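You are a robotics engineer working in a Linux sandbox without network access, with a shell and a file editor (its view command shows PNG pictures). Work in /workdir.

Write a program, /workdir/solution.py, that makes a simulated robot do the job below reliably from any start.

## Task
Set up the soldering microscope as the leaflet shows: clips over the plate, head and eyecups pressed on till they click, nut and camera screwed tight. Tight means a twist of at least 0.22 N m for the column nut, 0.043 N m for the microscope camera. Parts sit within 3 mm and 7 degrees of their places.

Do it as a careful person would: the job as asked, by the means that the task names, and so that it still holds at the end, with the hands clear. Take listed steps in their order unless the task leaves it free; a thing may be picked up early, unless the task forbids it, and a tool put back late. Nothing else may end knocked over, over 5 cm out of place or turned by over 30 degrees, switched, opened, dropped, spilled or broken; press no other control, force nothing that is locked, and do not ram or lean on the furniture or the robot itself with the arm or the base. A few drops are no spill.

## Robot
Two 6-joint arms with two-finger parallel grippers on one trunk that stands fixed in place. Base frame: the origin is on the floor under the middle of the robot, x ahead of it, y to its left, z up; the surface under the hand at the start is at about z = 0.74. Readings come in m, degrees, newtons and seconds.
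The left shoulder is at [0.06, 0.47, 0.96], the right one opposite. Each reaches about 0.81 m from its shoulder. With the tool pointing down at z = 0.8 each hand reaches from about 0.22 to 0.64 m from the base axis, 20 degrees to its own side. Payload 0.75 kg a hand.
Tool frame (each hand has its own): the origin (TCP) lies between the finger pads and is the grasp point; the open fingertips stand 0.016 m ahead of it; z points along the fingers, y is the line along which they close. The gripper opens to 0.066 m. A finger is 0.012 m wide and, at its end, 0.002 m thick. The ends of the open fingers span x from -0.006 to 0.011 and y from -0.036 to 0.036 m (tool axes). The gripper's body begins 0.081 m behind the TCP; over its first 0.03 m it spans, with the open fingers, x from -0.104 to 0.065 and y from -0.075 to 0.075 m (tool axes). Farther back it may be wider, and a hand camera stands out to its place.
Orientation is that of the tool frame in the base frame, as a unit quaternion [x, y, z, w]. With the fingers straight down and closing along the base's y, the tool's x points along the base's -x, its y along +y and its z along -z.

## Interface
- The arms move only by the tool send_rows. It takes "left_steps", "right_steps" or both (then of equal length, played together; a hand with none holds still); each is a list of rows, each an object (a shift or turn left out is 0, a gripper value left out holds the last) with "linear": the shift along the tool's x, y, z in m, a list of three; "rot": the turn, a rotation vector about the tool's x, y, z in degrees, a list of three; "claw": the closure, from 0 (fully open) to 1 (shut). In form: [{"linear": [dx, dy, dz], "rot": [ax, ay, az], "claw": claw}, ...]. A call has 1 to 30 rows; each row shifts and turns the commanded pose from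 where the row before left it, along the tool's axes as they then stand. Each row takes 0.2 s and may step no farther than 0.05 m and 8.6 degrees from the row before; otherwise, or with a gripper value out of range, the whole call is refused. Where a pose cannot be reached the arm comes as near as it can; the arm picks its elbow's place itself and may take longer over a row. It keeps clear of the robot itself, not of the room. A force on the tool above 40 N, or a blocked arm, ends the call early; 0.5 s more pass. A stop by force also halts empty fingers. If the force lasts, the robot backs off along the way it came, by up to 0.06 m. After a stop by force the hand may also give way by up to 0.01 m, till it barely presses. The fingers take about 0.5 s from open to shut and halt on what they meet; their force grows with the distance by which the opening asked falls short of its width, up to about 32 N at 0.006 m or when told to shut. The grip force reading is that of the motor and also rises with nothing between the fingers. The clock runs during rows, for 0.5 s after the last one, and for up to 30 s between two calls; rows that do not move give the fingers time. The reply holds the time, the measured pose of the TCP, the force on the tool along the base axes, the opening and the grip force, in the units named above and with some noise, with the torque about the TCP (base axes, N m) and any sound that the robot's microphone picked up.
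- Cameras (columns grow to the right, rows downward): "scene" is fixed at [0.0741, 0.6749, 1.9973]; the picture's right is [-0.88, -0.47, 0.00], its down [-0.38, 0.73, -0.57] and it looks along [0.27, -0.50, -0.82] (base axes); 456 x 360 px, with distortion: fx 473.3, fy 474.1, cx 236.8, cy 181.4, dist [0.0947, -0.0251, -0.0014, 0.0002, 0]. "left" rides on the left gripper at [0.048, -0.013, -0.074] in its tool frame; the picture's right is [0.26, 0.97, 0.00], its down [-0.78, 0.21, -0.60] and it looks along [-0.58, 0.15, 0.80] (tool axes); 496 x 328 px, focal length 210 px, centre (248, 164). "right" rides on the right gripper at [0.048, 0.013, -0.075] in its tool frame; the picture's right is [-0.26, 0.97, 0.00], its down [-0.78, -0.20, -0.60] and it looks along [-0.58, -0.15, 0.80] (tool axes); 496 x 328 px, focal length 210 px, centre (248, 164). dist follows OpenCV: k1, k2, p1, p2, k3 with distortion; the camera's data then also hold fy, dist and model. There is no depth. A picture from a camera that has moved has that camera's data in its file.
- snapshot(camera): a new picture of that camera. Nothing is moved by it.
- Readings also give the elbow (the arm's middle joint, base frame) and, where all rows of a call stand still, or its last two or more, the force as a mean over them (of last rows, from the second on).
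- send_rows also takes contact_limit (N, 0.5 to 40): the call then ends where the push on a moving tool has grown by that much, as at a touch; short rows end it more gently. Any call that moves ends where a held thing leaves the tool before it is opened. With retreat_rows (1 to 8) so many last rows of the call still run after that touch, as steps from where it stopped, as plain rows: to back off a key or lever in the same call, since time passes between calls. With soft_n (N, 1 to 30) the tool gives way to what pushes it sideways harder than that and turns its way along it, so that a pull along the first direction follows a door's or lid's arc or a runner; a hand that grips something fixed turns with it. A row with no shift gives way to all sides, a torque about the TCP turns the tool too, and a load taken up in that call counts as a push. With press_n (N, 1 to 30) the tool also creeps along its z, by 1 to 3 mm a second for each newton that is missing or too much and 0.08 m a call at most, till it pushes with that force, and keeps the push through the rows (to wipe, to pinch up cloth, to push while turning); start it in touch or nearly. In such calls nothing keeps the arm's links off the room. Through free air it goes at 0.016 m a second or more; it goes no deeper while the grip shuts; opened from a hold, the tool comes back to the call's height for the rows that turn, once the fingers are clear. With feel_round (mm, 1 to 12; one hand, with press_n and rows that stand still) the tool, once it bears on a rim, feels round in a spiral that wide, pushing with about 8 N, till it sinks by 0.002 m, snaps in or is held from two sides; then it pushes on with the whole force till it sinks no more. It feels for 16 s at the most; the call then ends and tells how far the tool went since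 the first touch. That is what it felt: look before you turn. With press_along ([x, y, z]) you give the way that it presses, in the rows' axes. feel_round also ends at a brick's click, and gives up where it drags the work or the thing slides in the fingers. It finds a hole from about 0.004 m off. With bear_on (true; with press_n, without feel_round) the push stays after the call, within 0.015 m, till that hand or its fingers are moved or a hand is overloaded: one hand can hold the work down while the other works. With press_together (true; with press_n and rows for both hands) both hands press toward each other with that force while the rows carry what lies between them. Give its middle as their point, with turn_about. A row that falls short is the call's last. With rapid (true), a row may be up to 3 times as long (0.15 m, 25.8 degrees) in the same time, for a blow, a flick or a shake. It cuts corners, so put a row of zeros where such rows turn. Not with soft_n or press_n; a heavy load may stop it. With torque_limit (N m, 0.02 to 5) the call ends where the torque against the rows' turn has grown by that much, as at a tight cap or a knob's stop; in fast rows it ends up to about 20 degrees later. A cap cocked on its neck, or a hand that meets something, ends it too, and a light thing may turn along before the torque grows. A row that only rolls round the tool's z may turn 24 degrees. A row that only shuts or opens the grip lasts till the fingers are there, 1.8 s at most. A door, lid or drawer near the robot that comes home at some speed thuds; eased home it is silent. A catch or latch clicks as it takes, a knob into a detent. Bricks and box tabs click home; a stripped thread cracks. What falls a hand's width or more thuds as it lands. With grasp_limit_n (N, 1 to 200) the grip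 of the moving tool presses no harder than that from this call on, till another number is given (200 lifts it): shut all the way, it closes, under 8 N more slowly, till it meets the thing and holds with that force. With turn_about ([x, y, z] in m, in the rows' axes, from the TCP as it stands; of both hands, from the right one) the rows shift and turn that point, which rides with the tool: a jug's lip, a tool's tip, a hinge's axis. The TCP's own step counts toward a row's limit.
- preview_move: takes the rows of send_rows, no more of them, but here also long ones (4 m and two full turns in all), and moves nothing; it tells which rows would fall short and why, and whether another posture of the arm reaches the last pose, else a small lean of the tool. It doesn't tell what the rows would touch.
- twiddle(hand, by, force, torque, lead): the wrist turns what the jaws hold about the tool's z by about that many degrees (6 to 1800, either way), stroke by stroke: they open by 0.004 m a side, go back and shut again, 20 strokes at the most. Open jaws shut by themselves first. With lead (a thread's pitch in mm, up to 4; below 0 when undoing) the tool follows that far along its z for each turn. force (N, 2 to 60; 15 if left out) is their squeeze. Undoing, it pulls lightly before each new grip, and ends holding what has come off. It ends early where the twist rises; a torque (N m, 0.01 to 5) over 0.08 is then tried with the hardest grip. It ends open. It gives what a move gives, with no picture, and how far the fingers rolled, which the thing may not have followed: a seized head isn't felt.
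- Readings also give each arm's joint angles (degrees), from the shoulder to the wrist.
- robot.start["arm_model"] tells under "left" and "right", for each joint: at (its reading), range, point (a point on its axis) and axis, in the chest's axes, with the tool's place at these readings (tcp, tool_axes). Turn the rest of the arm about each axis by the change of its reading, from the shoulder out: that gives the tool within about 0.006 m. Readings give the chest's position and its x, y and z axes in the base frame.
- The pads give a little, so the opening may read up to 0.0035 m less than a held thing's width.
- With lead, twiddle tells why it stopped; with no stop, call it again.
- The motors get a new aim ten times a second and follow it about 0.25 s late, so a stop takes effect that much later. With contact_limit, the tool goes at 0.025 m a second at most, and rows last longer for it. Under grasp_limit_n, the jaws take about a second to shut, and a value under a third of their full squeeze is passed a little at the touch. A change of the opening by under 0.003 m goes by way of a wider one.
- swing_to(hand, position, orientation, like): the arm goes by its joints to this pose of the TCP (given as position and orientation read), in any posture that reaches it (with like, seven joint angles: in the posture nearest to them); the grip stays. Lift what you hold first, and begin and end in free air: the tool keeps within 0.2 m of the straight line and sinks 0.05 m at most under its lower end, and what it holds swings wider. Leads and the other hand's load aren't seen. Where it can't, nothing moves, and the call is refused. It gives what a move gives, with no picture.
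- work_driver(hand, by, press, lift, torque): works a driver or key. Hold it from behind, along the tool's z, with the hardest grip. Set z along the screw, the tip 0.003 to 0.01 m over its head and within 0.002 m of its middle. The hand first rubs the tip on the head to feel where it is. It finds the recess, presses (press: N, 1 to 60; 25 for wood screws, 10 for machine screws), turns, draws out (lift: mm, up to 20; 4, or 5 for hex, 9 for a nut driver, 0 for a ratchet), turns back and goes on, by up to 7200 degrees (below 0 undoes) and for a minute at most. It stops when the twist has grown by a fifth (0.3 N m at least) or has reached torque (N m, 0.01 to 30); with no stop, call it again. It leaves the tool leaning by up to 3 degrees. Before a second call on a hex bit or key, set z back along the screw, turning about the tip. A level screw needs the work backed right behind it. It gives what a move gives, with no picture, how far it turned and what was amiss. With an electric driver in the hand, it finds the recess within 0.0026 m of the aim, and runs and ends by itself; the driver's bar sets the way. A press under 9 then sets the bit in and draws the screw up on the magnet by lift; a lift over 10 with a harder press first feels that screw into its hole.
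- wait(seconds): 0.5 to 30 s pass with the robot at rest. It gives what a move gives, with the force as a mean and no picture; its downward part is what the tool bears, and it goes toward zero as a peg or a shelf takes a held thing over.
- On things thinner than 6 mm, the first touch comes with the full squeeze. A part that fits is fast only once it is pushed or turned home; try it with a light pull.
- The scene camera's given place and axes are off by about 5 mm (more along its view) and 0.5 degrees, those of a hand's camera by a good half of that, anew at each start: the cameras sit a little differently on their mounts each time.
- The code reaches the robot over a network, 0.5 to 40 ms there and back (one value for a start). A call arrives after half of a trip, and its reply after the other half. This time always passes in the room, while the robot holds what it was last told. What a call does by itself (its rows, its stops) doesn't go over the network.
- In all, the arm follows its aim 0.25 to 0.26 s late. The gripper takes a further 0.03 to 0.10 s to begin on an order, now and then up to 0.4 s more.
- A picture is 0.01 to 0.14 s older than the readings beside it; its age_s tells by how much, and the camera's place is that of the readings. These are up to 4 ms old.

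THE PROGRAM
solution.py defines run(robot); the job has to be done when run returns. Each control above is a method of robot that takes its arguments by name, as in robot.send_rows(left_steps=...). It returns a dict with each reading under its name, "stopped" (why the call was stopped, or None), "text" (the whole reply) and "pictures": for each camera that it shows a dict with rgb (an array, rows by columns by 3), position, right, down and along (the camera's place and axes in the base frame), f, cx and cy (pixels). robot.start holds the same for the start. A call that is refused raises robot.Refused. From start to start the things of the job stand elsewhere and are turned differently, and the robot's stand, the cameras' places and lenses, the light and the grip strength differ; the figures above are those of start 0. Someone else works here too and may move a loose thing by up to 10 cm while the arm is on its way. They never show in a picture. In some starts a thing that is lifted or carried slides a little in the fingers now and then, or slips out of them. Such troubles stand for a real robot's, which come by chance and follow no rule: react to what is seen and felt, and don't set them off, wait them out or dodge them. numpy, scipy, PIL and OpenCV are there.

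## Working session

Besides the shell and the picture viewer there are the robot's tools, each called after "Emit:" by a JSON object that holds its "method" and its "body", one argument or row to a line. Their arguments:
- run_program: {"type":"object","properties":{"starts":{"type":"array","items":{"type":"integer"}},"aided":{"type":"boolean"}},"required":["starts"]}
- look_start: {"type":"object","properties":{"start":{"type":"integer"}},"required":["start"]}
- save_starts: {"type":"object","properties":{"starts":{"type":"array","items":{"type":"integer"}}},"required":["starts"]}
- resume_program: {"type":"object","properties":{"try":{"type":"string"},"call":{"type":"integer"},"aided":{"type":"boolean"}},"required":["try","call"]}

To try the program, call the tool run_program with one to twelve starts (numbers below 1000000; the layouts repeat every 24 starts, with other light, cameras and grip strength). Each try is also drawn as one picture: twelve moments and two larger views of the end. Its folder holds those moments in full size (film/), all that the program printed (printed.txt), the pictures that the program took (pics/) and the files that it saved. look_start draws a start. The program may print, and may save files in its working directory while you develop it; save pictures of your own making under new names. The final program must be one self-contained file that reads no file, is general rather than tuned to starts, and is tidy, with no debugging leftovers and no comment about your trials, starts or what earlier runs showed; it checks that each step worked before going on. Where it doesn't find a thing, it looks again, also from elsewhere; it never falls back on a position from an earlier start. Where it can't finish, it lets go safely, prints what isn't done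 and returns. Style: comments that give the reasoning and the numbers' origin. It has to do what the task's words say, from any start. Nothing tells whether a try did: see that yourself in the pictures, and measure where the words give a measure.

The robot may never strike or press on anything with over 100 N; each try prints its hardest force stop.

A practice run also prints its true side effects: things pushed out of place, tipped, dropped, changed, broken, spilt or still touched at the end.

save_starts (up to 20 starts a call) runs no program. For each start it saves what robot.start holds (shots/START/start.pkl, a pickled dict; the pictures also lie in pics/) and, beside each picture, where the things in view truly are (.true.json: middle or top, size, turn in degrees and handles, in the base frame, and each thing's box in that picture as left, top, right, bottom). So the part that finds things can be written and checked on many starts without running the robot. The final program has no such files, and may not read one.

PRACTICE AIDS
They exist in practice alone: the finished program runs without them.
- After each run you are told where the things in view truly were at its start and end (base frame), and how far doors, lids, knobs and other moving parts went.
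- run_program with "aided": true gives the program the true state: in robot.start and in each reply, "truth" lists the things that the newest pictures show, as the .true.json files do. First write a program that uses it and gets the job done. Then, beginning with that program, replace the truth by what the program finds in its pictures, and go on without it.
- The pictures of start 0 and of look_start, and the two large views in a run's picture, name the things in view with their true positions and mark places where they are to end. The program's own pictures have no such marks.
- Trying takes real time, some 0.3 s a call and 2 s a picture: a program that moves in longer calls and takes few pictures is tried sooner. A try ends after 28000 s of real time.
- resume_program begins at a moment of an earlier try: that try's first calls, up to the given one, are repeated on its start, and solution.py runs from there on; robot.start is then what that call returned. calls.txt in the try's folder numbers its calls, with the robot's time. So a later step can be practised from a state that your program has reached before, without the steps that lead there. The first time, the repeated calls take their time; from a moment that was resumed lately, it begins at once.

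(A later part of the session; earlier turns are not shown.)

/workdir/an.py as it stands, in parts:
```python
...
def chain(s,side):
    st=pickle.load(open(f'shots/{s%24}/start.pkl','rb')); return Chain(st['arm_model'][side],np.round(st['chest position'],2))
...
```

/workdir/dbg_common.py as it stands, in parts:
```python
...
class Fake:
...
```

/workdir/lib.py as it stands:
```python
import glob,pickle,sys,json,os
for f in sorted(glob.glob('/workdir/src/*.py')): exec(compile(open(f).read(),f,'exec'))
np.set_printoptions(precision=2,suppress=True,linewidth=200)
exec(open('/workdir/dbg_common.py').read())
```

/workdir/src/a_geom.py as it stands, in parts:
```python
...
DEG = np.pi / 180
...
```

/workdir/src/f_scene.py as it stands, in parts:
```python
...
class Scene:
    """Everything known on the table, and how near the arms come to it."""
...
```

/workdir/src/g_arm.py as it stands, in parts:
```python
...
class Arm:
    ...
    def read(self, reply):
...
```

```bash
cd /workdir && cat src/i_find.py dbg_common.py x1.py loadsv.py t15.py t16.py tr.py
```

```text
# ---------------------------------------------------------------- finding the parts

PALETTE = np.array([WHITE, BLACK, RED, YELLOW, GREEN, BLUE, NAVY, STEEL], float)


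def tint(rgb):
    """A colour as its hue (three shares of its brightness) and the logarithm of that brightness."""
    lifted = np.asarray(rgb, np.float32)[..., :3] + 14          # keeps the hue of dark pixels calm
    level = lifted.mean(-1, keepdims=True)
    return np.concatenate([lifted / level, np.log(level)], -1)


def likeness(seen, wanted, darker, lighter, hue):
    """0 to 1: whether a tint can be the wanted one, in shade or in full light."""
    hue = hue + 0.22 * np.linalg.norm(wanted[..., :3] - 1, axis=-1)
    level = seen[..., 3] - wanted[..., 3]
    off = np.maximum(np.maximum(-level - darker, level - lighter), 0) / 0.13
    return np.exp(-0.5 * (((seen[..., :3] - wanted[..., :3]) ** 2).sum(-1) / hue ** 2 + off ** 2))


def palette_table():
    """How well each colour, in steps of 4, matches each of the palette; sides get as little as a fifth of the light."""
    seen = tint(np.indices((64,) * 3).reshape(3, -1).T * 4 + 2)
    dimmest = [0.6, 0.1, 0.25, 0.35, 0.2, 0.35, 0.2, 0.3]
    return np.stack([np.max([likeness(seen, tint(colour * light), 0.15, 0.15, 0.07) for light in np.geomspace(low, 1.25, 6)], 0)
                     for colour, low in zip(PALETTE, dimmest)], -1)


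MATCHES = palette_table()


def evidence(view, scene):
    """For each pixel: how much it speaks for (up to 1) or against (to -1) an unknown thing of each
    colour of the palette, and the depth of the known thing behind it (0 where it tells nothing)."""
    width, height = view.size
    uv = grid(np.arange(0, height, 2), np.arange(0, width, 2))[:, ::-1] + 0.5
    placed = view.placed(scene.things)
    depth, colour, which = cast(view, placed, uv)
    plain = np.isin(which, [k for k, (thing, _) in enumerate(placed) if thing in (scene.table, scene.board, scene.stand)])
    gain = np.median(lookup(view.rgb, uv)[plain] / colour[plain, :3], 0) if plain.sum() > 300 else np.ones(3)
    rgb = np.clip(view.rgb / gain, 0, 255).astype(np.uint8)

    def full(values):
        return cv2.resize(values.astype(np.float32).reshape((height + 1) // 2, (width + 1) // 2, -1), (width, height),
                          interpolation=cv2.INTER_NEAREST)

    seen, expected = tint(rgb), tint(full(colour[:, :3]))
    match = MATCHES[(rgb >> 2) @ np.array([4096, 64, 1])]
    usual = likeness(seen, expected, 0.55, 0.2, 0.045)[..., None]
    votes = match * (1 - usual) - usual * (1 - match)
    # Steel, and white in the shade, are as grey as the board; they show by streaks where the board is smooth.
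    level = cv2.cvtColor(rgb, cv2.COLOR_RGB2GRAY)
    streaks = cv2.absdiff(level, cv2.medianBlur(level, 11)) / (level + np.float32(14))
    smooth = usual[..., 0] * np.exp(-0.5 * (cv2.GaussianBlur(streaks, (0, 0), 0.8) / 0.06) ** 2)
    votes[..., -1] = match[..., -1] * (1 - smooth) - smooth
    votes[..., 0] = match[..., 0] * (1 - smooth) - smooth * (1 - 0.6 * match[..., 0])
    # Along the known things' own edges a pixel's doubt in their places would pass for something new.
    busy = cv2.morphologyEx(expected, cv2.MORPH_GRADIENT, np.ones((5, 5))).max(-1) > 0.1
    return votes, np.where(busy, 0, full(np.where(plain, depth, 0)))


class Volume:
    """For each 4 mm cell over the bench and each colour: whether the pictures agree that it is there."""

    STEP = 4 * MM

    def __init__(self, scene, views):
        self.scene, self.corner = scene, scene.board.T @ shift(WORK_X[0], WORK_Y[0], -6 * MM)
        self.size = (np.array([np.ptp(WORK_X), np.ptp(WORK_Y), 0.1]) / self.STEP).astype(int)
        cells = np.indices(self.size, np.float32).reshape(3, -1) * np.float32(self.STEP)
        votes, weights = np.zeros((cells.shape[1], len(PALETTE)), np.float32), np.zeros(cells.shape[1], np.float32)
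        for view in views:
            said, depth = evidence(view, scene)
            M = (inv(view.T) @ self.corner).astype(np.float32)
            x, y, z = M[:3, :3] @ cells + M[:3, 3:]
            scale = np.float32(view.f) / np.maximum(z, 0.02)
            u, v = x * scale + np.float32(view.centre[0] + 0.5), y * scale + np.float32(view.centre[1] + 0.5)
            cell = np.flatnonzero((z > 0.04) & (z < 0.6) & (u >= 0) & (u < view.size[0]) & (v >= 0) & (v < view.size[1]))
            pixel = v[cell].astype(int) * view.size[0] + u[cell].astype(int)
            open_to = z[cell] < depth.ravel()[pixel]
            cell, pixel = cell[open_to], pixel[open_to]
            weight = np.minimum(0.28 / z[cell], 1.3) ** 2
            votes[cell] += said.reshape(-1, len(PALETTE))[pixel] * weight[:, None]
            weights[cell] += weight
        votes /= weights[:, None] + 0.8
        if scene.leaflet is not None:           # its prop stands behind it
            behind, aside, _ = apply(inv(scene.leaflet.T) @ self.corner, cells.T).T
            votes[(behind > -8 * MM) & (np.abs(aside) < 0.225)] = -0.3
        self.votes = np.ascontiguousarray(votes.T).reshape(-1, *self.size)

    def scores(self, T, points, colours):
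        """The mean vote for coloured points at each of many poses."""
        where = carry(inv(self.corner) @ T, points) / self.STEP
        total = sum(map_coordinates(self.votes[k], np.moveaxis(where[:, colours == k], -1, 0), order=1).sum(1)
                    for k in set(colours))
        return total / len(points)

    def clear(self, thing):
        """Takes away the votes that a newly found thing accounts for."""
        middle = apply(inv(self.corner), thing.middle) / self.STEP
        reach = thing.shape.radius / self.STEP + 2
        cells = grid(*[np.arange(max(0, int(m - reach)), min(n, int(m + reach) + 1)) for m, n in zip(middle, self.size)])
        inside = cells[thing.shape.distance(apply(inv(thing.T) @ self.corner, cells * self.STEP)) < 4 * MM].astype(int)
        self.votes[(slice(None), *inside.T)] = -0.3

    def peaks(self, colours, count):
        """The places where the votes for some colours are thickest, 30 mm apart at least."""
        strength = np.maximum(self.votes[colours].max(0) - 0.1, 0) ** 2
        plan, found = cv2.GaussianBlur(strength.sum(2), (0, 0), 1.5), []
        least = max(0.04 * plan.max(), 0.004)
        while len(found) < count and plan.max() > least:
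            i, j = np.unravel_index(plan.argmax(), plan.shape)
            found.append(np.array([i, j, strength[max(i - 2, 0):i + 3, max(j - 2, 0):j + 3].sum((0, 1)).argmax()]))
            cv2.circle(plan, (int(j), int(i)), int(30 * MM / self.STEP), 0, -1)
        return apply(self.corner, np.reshape(found, (-1, 3)) * self.STEP)

    def guesses(self, shape, key, rng):
        """The likeliest distinct poses of a shape, whose colour `key` stands out most, best first."""
        points, colours = speckles(shape, 160)
        key = (PALETTE == key).all(1).argmax()
        n, seeds = 9000 if np.abs(shape.middle[:2]).max() > MM else 3000, []
        for peak in self.peaks([key], 12):
            # Random poses that put a point of that colour there: upright, lying, upside down or leaning.
            lean = rng.choice([0, 90, 180], n, p=[0.5, 0.4, 0.1]) + rng.normal(size=n) * rng.choice([2, 22], n, p=[0.65, 0.35])
            R = Rotation.from_euler("ZYZ", np.c_[rng.uniform(0, 360, n), lean, rng.uniform(0, 360, n)], degrees=True).as_matrix()
            place = peak + rng.normal(size=(n, 3)) * 3 * MM - np.einsum("nij,nj->ni", R, rng.choice(points[colours == key], n))
            place[:, 2] = self.scene.ground(place + R @ shape.middle) - (R[:, 2] @ points.T).min(1)
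            T = poses(R, place)
            seeds += list(T[distinct(T, self.scores(T, points[::3], colours[::3]), shape, 3)])
        if not seeds:
            return []
        T = np.array(seeds)
        best = self.scores(T, points, colours)
        for size in np.geomspace(1, 0.15, 8):
            step = rng.normal(size=(len(T) * 30, 6)) * size * np.repeat([3 * MM, 9 * DEG], 3)
            nudge = poses(Rotation.from_rotvec(step[:, 3:]).as_matrix(), step[:, :3])
            tried = T.repeat(30, 0) @ pose(None, shape.middle) @ nudge @ pose(None, -shape.middle)
            scores = self.scores(tried, points, colours).reshape(len(T), 30)
            better = scores.max(1) > best
            T[better] = tried[scores.argmax(1) + 30 * np.arange(len(T))][better]
            best = np.maximum(best, scores.max(1))
        return [T[k] for k in distinct(T, best, shape, 10) if best[k] > 0.5 * best.max()]


def speckles(shape, count):
    """Points on a shape with the numbers of their colours in the palette."""
    points, faces = shape.surface(count)
    return points, np.linalg.norm(tint(shape.colours[faces])[:, None] - tint(PALETTE), axis=2).argmin(1)


def distinct(T, scores, shape, count):
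    """The best of many poses that differ in place, in their axis or in the lie of what sticks out."""
    tips = carry(T, np.array([[0, 0, 0], [0, 0, 2 * shape.middle[2]], shape.middle * [3, 3, 1]]))
    scores, chosen = scores.copy(), []
    while len(chosen) < count and scores.max() > -np.inf:
        chosen.append(scores.argmax())
        apart = np.linalg.norm(tips - tips[chosen[-1]], axis=2).max(1)
        scores[(apart < 0.5 * shape.radius) & (T[:, :3, 2] @ T[chosen[-1], :3, 2] > 0.7)] = -np.inf
    return chosen


def best_views(views, thing, count):
    """The views that show a thing largest, clear of the fingers."""
    points, worth = apply(thing.T, thing.shape.surface(12)[0]), []
    for view in views:
        local = apply(inv(view.T), points)
        uv = view.pixels(local)
        free = view.inside(uv) & (local[:, 2] > 0.03)
        if free.any():
            free &= cast(view, [(t, t.T) for t in view.near], uv.clip(0, view.size))[2] < 0
        worth.append(free.mean() / np.linalg.norm(local, axis=1).mean())
    return [views[k] for k in np.argsort(worth)[::-1][:count] if worth[k] > 0.6]


def recognise(part, guesses, volume, views, scene):
    """Puts a part at the best of some guessed poses and their twins, and returns how convincing that is:
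    the share of its edges that the pictures show, half its colours' votes, less for not resting on anything."""
    others, points = [t for t in scene.things if t is not part], speckles(part.shape, 700)

    def judged(T):
        part.T = T
        share, count = fit(best_views(views, part, 5), others + [part], {part: information(T, 6, 15)}, (), (6, 3, 2))[part]
        skin = apply(part.T, part.shape.vertices)
        afloat = abs((skin[:, 2] - scene.ground(skin)).min())
        colour = volume.scores(part.T[None], *points)[0]
        return share * count / (count + 25) + 0.5 * colour - np.clip(20 * afloat - 0.05, 0, 0.15), part.T

    results = [(0.0, part.T)]
    for T in guesses:
        results.append(judged(T))
        if results[-1][0] > 0.9:
            break
    score, T = max(results, key=lambda result: result[0])
    if score > 0.35 and len(part.twins):
        twins = T @ part.twins
        results += [judged(twins[k]) for k in np.argsort(-volume.scores(twins, *points))[:5]]
    score, part.T = max(results, key=lambda result: result[0])
    if part.flip is not None and part.T[2, 2] < 0:
        part.T = part.T @ part.flip
    return score


def identify(wanted, views, scene, rng, bar):
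    """Looks for parts in some views; those that convince are put into the scene. Plain colours go first, then
    big parts before small ones, which would fit inside them. Returns the votes that are left over."""
    earlier = [part for part in wanted if part in scene.parts]
    scene.parts = [part for part in scene.parts if part not in wanted]
    volume = Volume(scene, views)
    wanted = sorted(wanted, key=lambda part: (part not in earlier, part.key in (BLACK, STEEL), -part.shape.areas.sum()))
    for part in wanted + wanted:                # a second turn has fewer rivals
        if part in scene.parts:
            continue
        score = recognise(part, [part.T], volume, views, scene) if part in earlier else 0
        if score < bar:
            score = recognise(part, volume.guesses(part.shape, part.key, rng), volume, views, scene)
        part.score = score
        if score > bar and all(other.shape.distance(apply(inv(other.T), part.middle[None]))[0] > 0 for other in scene.parts):
            scene.parts.append(part)
            volume.clear(part)
    return volume


def find_parts(wanted, views, scene, rng, rounds):
    """Finds parts in the views at hand, then checks them, and seeks the rest, in closer ones."""
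    for turn_number in range(rounds):
        volume = identify(wanted, views, scene, rng, max(0.7 - 0.04 * turn_number, 0.55))
        missing = [part for part in wanted if part not in scene.parts]
        if turn_number > 0:
            wanted = missing
        if not wanted or turn_number == rounds - 1:
            break
        spots = [part.middle for part in wanted if part not in missing]
        if missing:
            if len(spots):
                volume = Volume(scene, views)
            spots += list(volume.peaks(np.arange(len(PALETTE)), 2 + 2 * len(missing)))
        if spots:
            count = int(np.clip(len(spots) * 0.8, 2, 14))
            views = views + tour(scene, plan_survey(scene.arms, scene, np.array(spots), views, count, (0.17, 0.27), rng))
    return not missing
def draw(v,things,wanted,s=2):
    im=cv2.resize((255*(v.rgb[...,::-1]/255.)**.75).astype('u1'),None,fx=s,fy=s,interpolation=cv2.INTER_CUBIC)
    o=Outline(v,things,list(wanted),spacing=2); off,cr=o.search(v,2); ok=((cr>.2)&(np.abs(off)<.9)).any(1)
    for p,su,k in zip(o.uv,o.sure,ok): cv2.circle(im,tuple(((p+.5)*s*16-8).astype(int)),14,((0,255,0) if su else (255,255,0)) if k else ((0,0,255) if su else (255,0,255)),-1,cv2.LINE_AA,4)
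    return im
def tile(P,n):
    h=max(p.shape[0] for p in P); w=max(p.shape[1] for p in P)
    P=[np.pad(p,((0,h-p.shape[0]),(0,w-p.shape[1]),(0,0))) for p in P]
    P=P+[P[0]*0+255]*(-len(P)%n); return np.vstack([np.hstack(P[i:i+n]) for i in range(0,len(P),n)])
def mmdeg(d): return np.r_[d[:3]/MM,d[3:]/DEG]
STANDS={0:(.442,-.099),1:(.342,.05),22:(.342,.05),7:(.442,.05),11:(.442,.05),8:(.342,.15),13:(.342,.15),9:(.392,.05),18:(.392,.05),10:(.392,-.2),16:(.392,-.2),20:(.392,-.2),15:(.392,.1),23:(.392,.1),19:(.392,-.1)}
def stand_of(s): return np.r_[STANDS.get(s%24,(.392,0)),.748]
class Fake:
    def __init__(s,n): s.start=pickle.load(open(f'/workdir/shots/{n}/start.pkl','rb'))
import pickle,sys,os,traceback
np.set_printoptions(precision=2,suppress=True,linewidth=200)
def dump_views(views,scene,arms,v0,robot,truth):
    pickle.dump(dict(views=[dict(rgb=v.rgb,f=v.f,centre=v.centre,side=v.arm.side,q=v.q,T=v.T) for v in views],board=scene.board.T,leaflet=scene.leaflet.T,
        cal={a.side:a.cal.values for a in arms},start=robot.start,scene=dict(rgb=v0.rgb,f=v0.f,centre=v0.centre,T=v0.T),truth=truth),open('survey.pkl','wb'))
def run(robot):
    t0=time.time(); rng=np.random.default_rng(0)
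    scene=Scene(np.round(robot.start['chest position'],2))
    v=View(robot.start['pictures']['scene']); find_board(v,scene)
    arms=[Arm(robot,s,scene) for s in ('left','right')]
    for a in arms: a.park()
    o=robot.snapshot(camera='scene'); v=View(o['pictures']['scene']); find_board(v,scene)
    views=survey(arms,scene,rng)
    print('time',time.time()-t0,arms[0].reply['t'],arms[1].reply['t'])
    for a in arms:
        print(a.side,mmdeg(a.cal.values[:6]),a.cal.offsets/DEG,mmdeg(a.cal.values[12:]),'sd',np.sqrt(np.diag(a.cal.spread))[12:15]/MM)
    dump_views(views,scene,arms,v,robot,o.get('truth'))
    if not TEST: return
    a=arms[1]; S=scene.stand.T; P=np.array([.003,0,.03])
    for k in range(8):
        T=S@at(-60+rng.uniform(-30,30),-20+rng.uniform(-30,30),110)@turn(EZ,rng.uniform(10,80))@turn(EY,180-rng.uniform(0,25))
        a.travel(T); m=[np.linalg.norm(apply(a.tool(),P)-apply(T,P))/MM]
        for i in range(4):
            m.append(a.settle(T,P,.4*MM,1)/MM)
        T=moved(T,-.005*EZ); a.line(T,2*MM); d=(apply(a.tool(),P)-apply(T,P))/MM
        T=moved(T,-.025*EZ); a.line(T,5*MM); print('settle',np.array(m),d,(apply(a.tool(),P)-apply(T,P))/MM)
    for w in (.05,.04,.03,.01,0): a.grip(w); print('grip',w,a.opening,a.reply['right_finger_force'],a.reply['t'])
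    T=S@at(-60,-55,60)@turn(EZ,40)@turn(EY,170); a.travel(T); a.settle(T,P,.5*MM)
    tip=np.array([.003,0,.0162])
    for k in range(14):
        T=moved(T,-.002*EZ); a.line(T,2*MM,free=False); z=apply(inv(S),apply(a.tool(),tip))/MM; print('down',apply(inv(S),apply(T,tip))[2]/MM,z)
        if z[2]>apply(inv(S),apply(T,tip))[2]/MM+2.5: break
    q0=a.q.copy()
    for F in (0,5,10,20,30,10,0):
        tau=a.chain.jacobian(q0,apply(a.chain.forward(q0),tip))[:3].T@(-F*EZ)
        a.play([q0]*2,push=tau,free=False); a.read(robot.wait(seconds=.5)); w=a.look(); T0=w.T.copy(); w.info=np.linalg.inv(100*UNMODELLED); fit([w],scene.things,{},scene.marks)
        print('push',F,apply(inv(S),apply(a.tool(),tip))/MM,(a.q-q0)/DEG,a.reply['right_mean force'],mmdeg(difference(w.T,T0)))
    a.line(moved(T,.05*EZ)); a.grip(.066); a.park()
TEST=False
def load_survey(path):
    D=pickle.load(open(path,'rb'))
    class R: start=D['start']
    sc=Scene(np.round(R.start['chest position'],2)); sc.set_board(D['board']); sc.leaflet=Thing(LEAFLET,D['leaflet'],'leaflet')
    arms={s:Arm(R,s,sc) for s in ('left','right')}; views=[]
    def mk(e):
        v=View.__new__(View); v.f,v.centre,v.rgb,v.T=e['f'],e['centre'],e['rgb'],e['T']; v.size=np.array(v.rgb.shape[1::-1]); v.near=[]; v.info=None; v.prior=v.T.copy(); return v
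    for s in arms: arms[s].cal.set(D['cal'][s])
    for e in D['views']:
        v=mk(e); v.arm=a=arms[e['side']]; v.q=e['q']; v.near=[Thing(finger_shape(.066),inv(a.cal.mount),'fingers')]; views.append(v)
    return sc,list(arms.values()),views,mk(D['scene']),D
exec(open('lib.py').read()); exec(open('loadsv.py').read())
from tr import truth
def check(sc,parts,TR,s):
    for p in parts:
        c=apply(inv(sc.board.T),p.middle)+stand_of(s)+[0,.001,0]; T=[x for x in TR if x['name']==p.name]
        e=min(T,key=lambda x:np.linalg.norm(x['centre']-c)) if T else None
        err=np.linalg.norm(e['centre']-c)/MM if e else -1; tilt=angle_between(p.T[:3,2],EZ)
        if p not in sc.parts or err>3 or (e and min(abs(tilt-e['tilt']),abs(180-tilt-e['tilt']) if p.flip is not None else 99)>6): print('  ',p.name,p in sc.parts,round(p.score,2),'err',round(err,1),'tilt',round(tilt),e and e['tilt'])
if __name__=='__main__':
  for s in map(int,sys.argv[1:]):
    sc,arms,views,sv,D=load_survey(f'sv/{s}.pkl'); rng=np.random.default_rng(0); t=time.time()
    fit(views, sc.things, {sc.leaflet: information(sc.leaflet.T, (15, 15, 2), (0.5, 1.5, 3))}, (), (12, 8, 4, 2))
    parts=kit(sc.stand); identify(parts,views,sc,rng,.7); print('start',s,round(time.time()-t),np.array([p.score for p in parts])); check(sc,parts,truth(s%24),s)
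    pickle.dump([(p.name,p.T) for p in parts],open(f'sv/{s}_parts.pkl','wb'))
exec(open('lib.py').read()); exec(open('loadsv.py').read())
from tr import truth
ims=[]
for a in sys.argv[1:]:
    s,name,k=a.split(':'); s=int(s); k=int(k)
    sc,arms,views,sv,D=load_survey(f'sv/{s}.pkl')
    e=[t for t in truth(s%24) if name in t['name']][k]; c=apply(sc.board.T,np.array(e['centre'])-stand_of(s)-[0,.001,0])
    th=Thing(Shape(block(15,15,-8,8,BLACK)),pose(None,c)); B=best_views(views,th,20); print(a,e,len(B),[round(np.linalg.norm(v.T[:3,3]-c),2) for v in B])
    for v in (B+[None]*6)[:6]:
        if v is None: ims.append(np.zeros((240,240,3),'u1')); continue
        u=v.project(c); ims.append(cv2.resize(cv2.getRectSubPix(v.rgb[...,::-1].copy(),(100,100),(float(u[0]),float(u[1]))),(240,240),interpolation=cv2.INTER_CUBIC))
cv2.imwrite('v/a.png',tile(ims,6))
import json,glob
def truth(s):
    out=[]
    for c in ('scene','left','right'):
        for t in json.load(open(f'shots/{s}/pics/000_{c}.true.json'))['things']:
            if not any(o['name']==t['name'] and o['centre']==t['centre'] for o in out): out.append(t)
    return out
if __name__=='__main__':
    from collections import defaultdict
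    D=defaultdict(list)
    for s in range(24):
        for t in truth(s): D[t['name']].append((s,t))
    for n,l in D.items():
        print(n,l[0][1]['size'], set(tuple(t['size']) for s,t in l), set(k for s,t in l for k in t))
        print('   '+' | '.join(f"{s}:{t['centre'][0]:.2f},{t['centre'][1]:.2f},{t['centre'][2]:.3f} y{t.get('yaw'):.0f} t{t.get('tilt')}" for s,t in l))
```

View /workdir/start0/pics/000_scene.png

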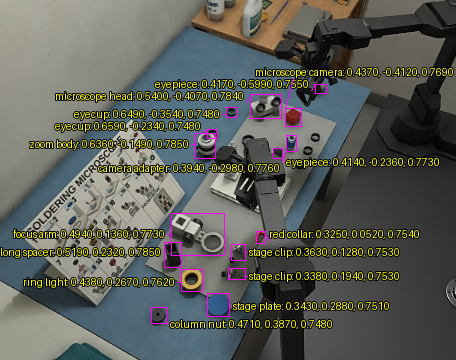

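```bash
cd /workdir && ls v old old/* runs pics | head -120; cat shots/0/pics/000_scene.true.json | head -c 3000
```

```text
old:
src0

old/src0:
a_geom.py
b_kin.py
c_mesh.py
e_vision.py

pics:

runs:
002_start1
004_start0
005_start0
006_start0
006_start1
006_start2
006_start3
007_start0
008_start0
009_start0
010_start0
011_start0
012_start0
013_start0
014_start15
014_start17
014_start20
014_start21
014_start4
014_start9

v:
M_left.npy
M_right.npy
a.png
b.png
c.png
m0.png
m1.png
med_left.npy
med_right.npy
o1.txt
o2.txt
{"time_s": 0.0, "things": [{"name": "stage plate", "centre": [0.343, 0.288, 0.751], "size": [0.06, 0.06, 0.01], "yaw": -151.0, "tilt": 13, "foot_top_z": [0.737, 0.766], "box": [207, 293, 229, 316]}, {"name": "stage clip", "centre": [0.363, 0.128, 0.753], "size": [0.013, 0.048, 0.032], "yaw": -27.0, "tilt": 90, "foot_top_z": [0.745, 0.761], "box": [231, 244, 245, 260]}, {"name": "stage clip", "centre": [0.338, 0.194, 0.753], "size": [0.013, 0.048, 0.032], "yaw": 12.0, "tilt": 90, "foot_top_z": [0.745, 0.761], "box": [228, 268, 245, 279]}, {"name": "long spacer", "centre": [0.519, 0.232, 0.785], "size": [0.034, 0.034, 0.075], "yaw": 133.0, "tilt": 0, "foot_top_z": [0.748, 0.823], "box": [164, 242, 181, 267]}, {"name": "focus arm", "centre": [0.494, 0.136, 0.773], "size": [0.07, 0.16, 0.05], "yaw": -90.0, "tilt": 0, "foot_top_z": [0.748, 0.798], "box": [171, 213, 224, 255]}, {"name": "red collar", "centre": [0.325, 0.052, 0.754], "size": [0.034, 0.034, 0.012], "yaw": -173.0, "tilt": 0, "foot_top_z": [0.748, 0.76], "box": [256, 231, 265, 243]}, {"name": "ring light", "centre": [0.438, 0.267, 0.762], "size": [0.059, 0.059, 0.029], "yaw": -145.0, "tilt": 0, "foot_top_z": [0.748, 0.777], "box": [181, 269, 202, 291]}, {"name": "zoom body", "centre": [0.636, -0.149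, 0.785], "size": [0.056, 0.069, 0.09], "yaw": -61.0, "tilt": 0, "foot_top_z": [0.74, 0.83], "box": [195, 133, 215, 158]}, {"name": "eyepiece", "centre": [0.414, -0.236, 0.773], "size": [0.03, 0.03, 0.05], "yaw": -5.0, "tilt": 0, "foot_top_z": [0.748, 0.798], "box": [273, 148, 282, 158]}, {"name": "eyepiece", "centre": [0.417, -0.599, 0.755], "size": [0.03, 0.03, 0.05], "yaw": -38.0, "tilt": 90, "foot_top_z": [0.734, 0.776], "box": [315, 84, 326, 93]}, {"name": "camera adapter", "centre": [0.394, -0.298, 0.776], "size": [0.03, 0.03, 0.056], "yaw": -173.0, "tilt": 0, "foot_top_z": [0.748, 0.804], "box": [286, 135, 296, 151]}, {"name": "column nut", "centre": [0.471, 0.387, 0.748], "size": [0.038, 0.038, 0.017], "yaw": 69.0, "tilt": 0, "foot_top_z": [0.74, 0.757], "box": [151, 307, 166, 323]}, {"name": "microscope head", "centre": [0.54, -0.407, 0.784], "size": [0.094, 0.071, 0.072], "yaw": -126.0, "tilt": 0, "foot_top_z": [0.748, 0.82], "box": [250, 94, 281, 118]}, {"name": "eyecup", "centre": [0.659, -0.234, 0.748], "size": [0.036, 0.034, 0.016], "yaw": 129.0, "tilt": 0, "foot_top_z": [0.74, 0.756], "box": [207, 129, 217, 138]}, {"name": "eyecup", "centre": [0.649, -0.354, 0.748], "size": [0.036, 0.034, 0.016], "yaw": -164.0, "tilt": 0, "foot_top_z": [0.74, 0.756], "box": [226, 107, 236, 117]}, {"name": "microscope camera", "centre": [0.437, -0.412, 0.769], "size": [0.04, 0.04, 0.042], "yaw": 76.0, "tilt": 0, "foot_top_z": [0.748, 0.79], "box": [285, 108, 301, 126]}]}
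```

```bash
cd /workdir && ls runs/00[4-7]_start0 runs/006_start1 | head -60; ls runs/004_start0/pics | head; ls runs/007_start0/pics | wc -l; cat rect.py
```

```text
runs/004_start0:
calls.txt
film
film.png
pics
printed.txt
solution.py

runs/005_start0:
calls.txt
film
film.png
pics
printed.txt
solution.py

runs/006_start0:
calls.txt
film
film.png
log.pkl
pics
printed.txt
solution.py

runs/006_start1:
calls.txt
film
film.png
log.pkl
pics
printed.txt
solution.py

runs/007_start0:
calls.txt
film
film.png
log.pkl
out.txt
pics
printed.txt
solution.py
000_left.json
000_left.png
000_right.json
000_right.png
000_scene.json
000_scene.png
003_left.json
003_left.png
007_left.json
007_left.png
6
import cv2,numpy as np,glob,json
def load(f):
    p=json.load(open(f.replace('.png','.json'))); p['bgr']=cv2.imread(f); return p
def proj(p,X):
    d=X-np.array(p['position']); z=d@np.array(p['along'])
    return p['cx']+p['f']*(d@np.array(p['right']))/z, p['cy']+p['f']*(d@np.array(p['down']))/z
if __name__=='__main__':
    fs=sorted(glob.glob('runs/005_start0/pics/*_left.png'))[1:]+sorted(glob.glob('runs/005_start0/pics/*_right.png'))[1:]
    up=np.array([0.5,0,0.87]); ex=np.array([-0.048,-1,0])
    cs=[(h,y) for h,ys in ((0.26,(0.39,0.33,0.26,0.2)),(0.18,(0.13,0.19,0.26,0.33,0.39)),(0.10,(0.39,0.33,0.25,0.17,0.10))) for y in ys]
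    out=[]
    for f,(h,y) in zip(fs,cs):
        p=load(f); b=np.array([0.605+(y-0.022)*0.048,y,0.74])+up*(h-0.035)
        a,c=np.meshgrid(np.linspace(-.08,.08,640),np.linspace(.06,-.06,480))
        u,v=proj(p,b+a[...,None]*ex+c[...,None]*up)
        im=cv2.remap(p['bgr'],u.astype('f'),v.astype('f'),cv2.INTER_CUBIC)
        out.append(cv2.convertScaleAbs(im,alpha=1.4))
    out.append(out[-1]*0)
    cv2.imwrite('v/a.png',np.vstack([np.hstack(out[3*r:3*r+3]) for r in range(3)]))
    cv2.imwrite('v/b.png',np.vstack([np.hstack(out[3*r:3*r+3]) for r in range(3,5)]))
```

```bash
cd /workdir && python rect.py && python - <<'E'
import cv2,numpy as np
a=cv2.imread('v/a.png'); b=cv2.imread('v/b.png'); c=np.vstack([a,b]); cv2.imwrite('v/c.png',cv2.resize(c,None,fx=.75,fy=.75,interpolation=cv2.INTER_AREA)); print(c.shape)
E
```

```text
(2400, 1920, 3)
```

View /workdir/v/c.png

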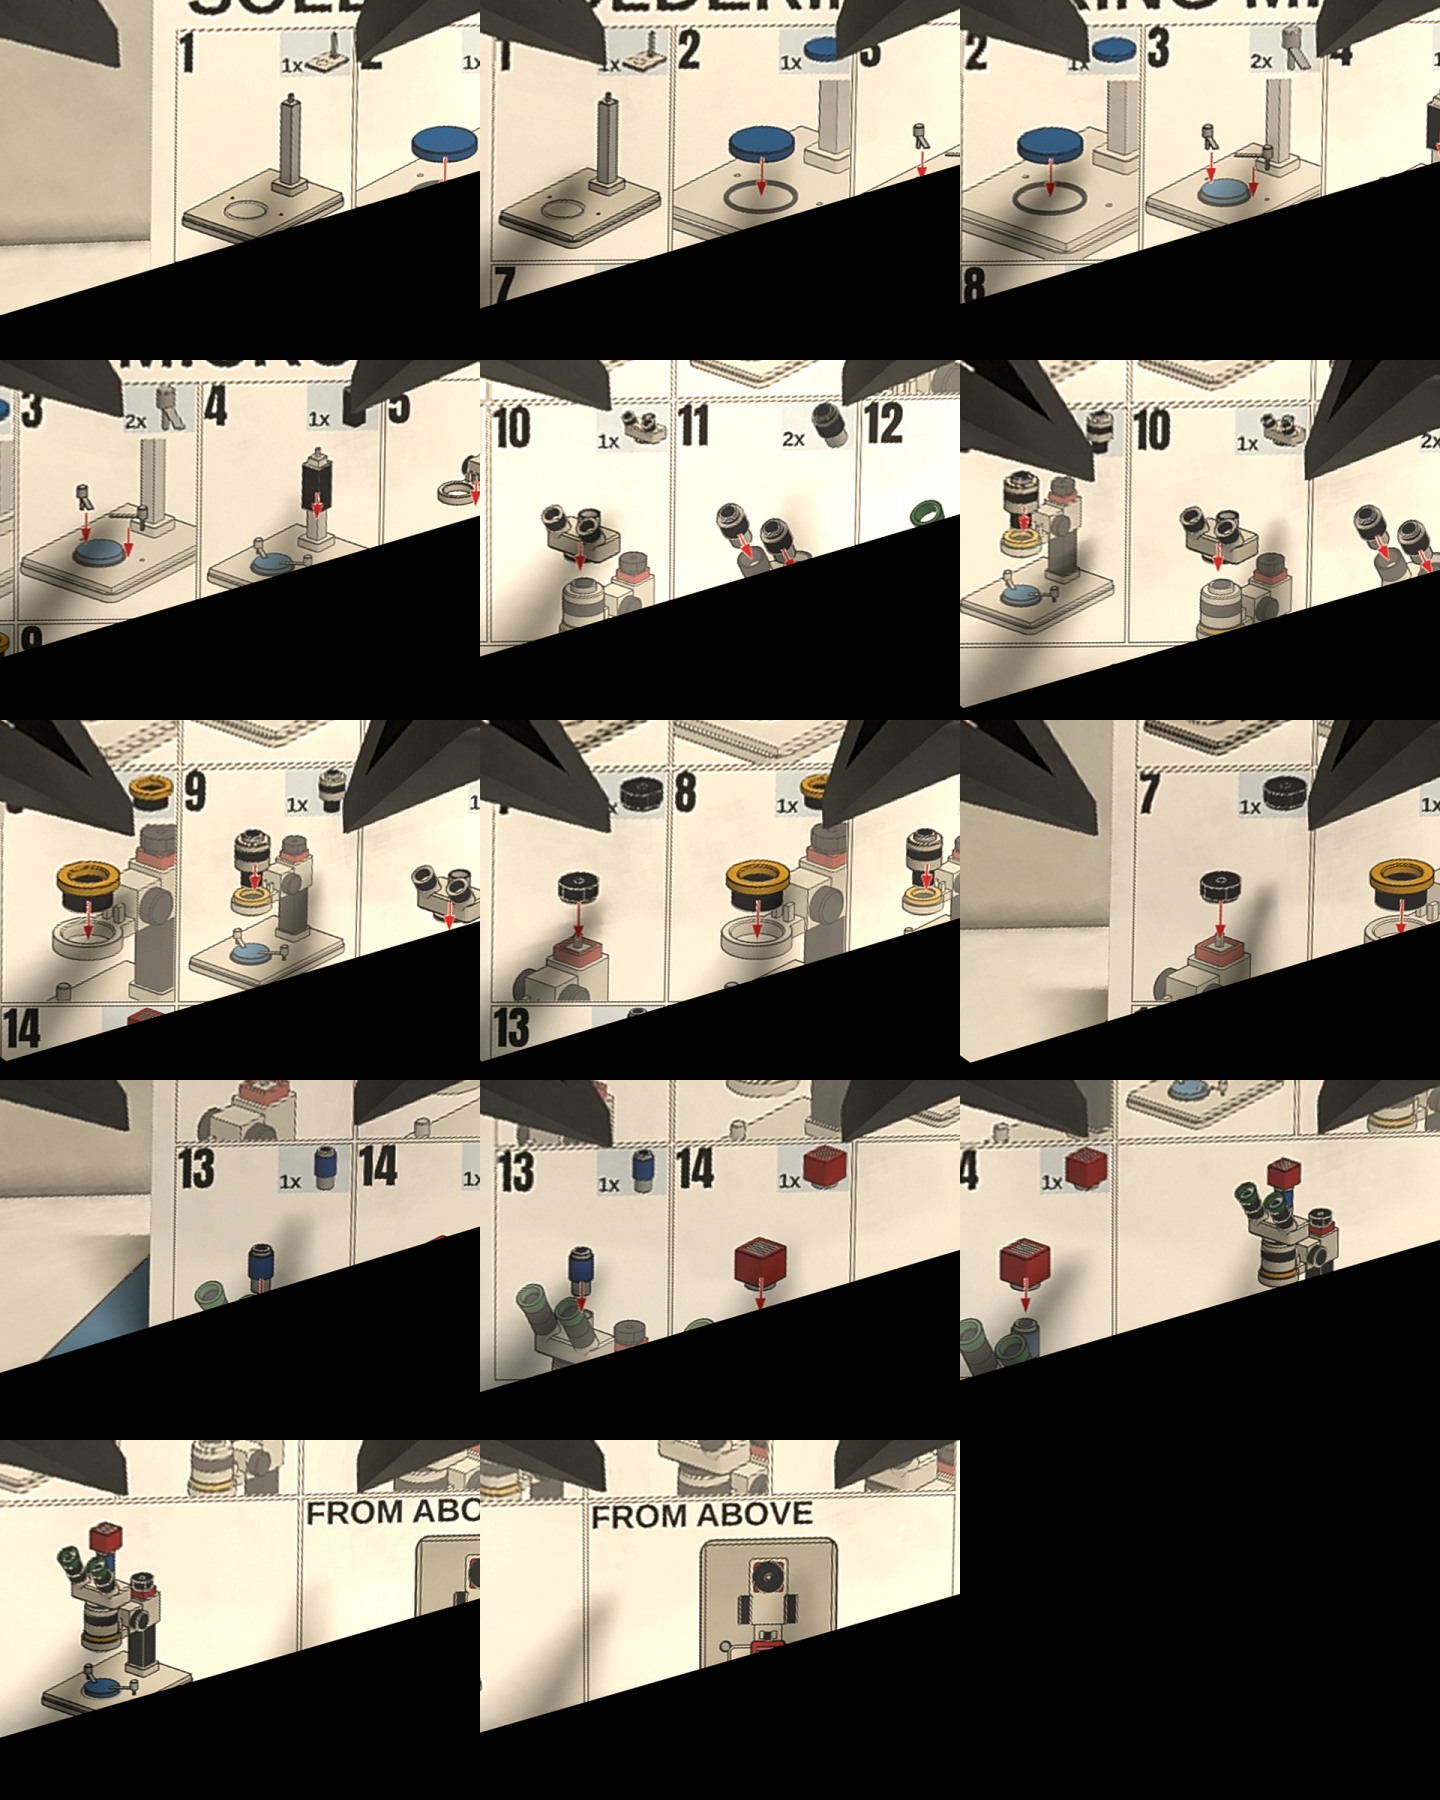

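```bash
cd /workdir && head -12 runs/014_start4/calls.txt | cut -c1-200; tail -3 runs/014_start4/calls.txt | cut -c1-200; tail -20 runs/014_start4/printed.txt | cut -c1-300; python - <<'E'
exec(open('lib.py').read())
r=Fake(0); sc=Scene(np.array([0,0,.96])); a=Arm(r,'left',sc); print(a.chain.limits/DEG,a.chain.upper,a.chain.fore,a.chain.hand, a.cal.mount)
E
```

```text
1 4.6 s swing_to
2 8.4 s send_rows
3 9.2 s swing_to
4 12.0 s send_rows
5 12.0 s snapshot
6 21.4 s send_rows
7 21.4 s snapshot
8 25.2 s send_rows
9 25.3 s snapshot
10 31.4 s send_rows
11 31.5 s snapshot
12 33.5 s send_rows
57 104.2 s send_rows
58 104.3 s snapshot
59 109.7 s send_rows
time 133.70951461791992 57.3 109.7
left [-10.51  22.95   0.28  -0.03   0.11  -0.01] [-0.03  0.17 -0.35  0.19  0.02 -4.06] [ 0.75 -1.74 -2.19  0.11 -0.17 -0.08] sd [0.27 0.39 0.87]
right [-12.    25.55  -1.32  -0.13  -0.04   0.08] [ 0.49  0.15 -0.52 -2.19 -0.06  1.42] [-2.02 -2.17  2.33  0.03 -0.02  0.05] sd [0.21 0.32 0.58]
[[-175.  175.]
 [-104.   70.]
 [   2.  178.]
 [-175.  175.]
 [-105.  126.]
 [-175.  175.]] 0.3058763802569004 0.2999320403142134 0.1997266629783292 [[ 0.26 -0.78 -0.58  0.05]
 [ 0.97  0.21  0.15 -0.01]
 [-0.   -0.6   0.8  -0.07]
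 [ 0.    0.    0.    1.  ]]
```

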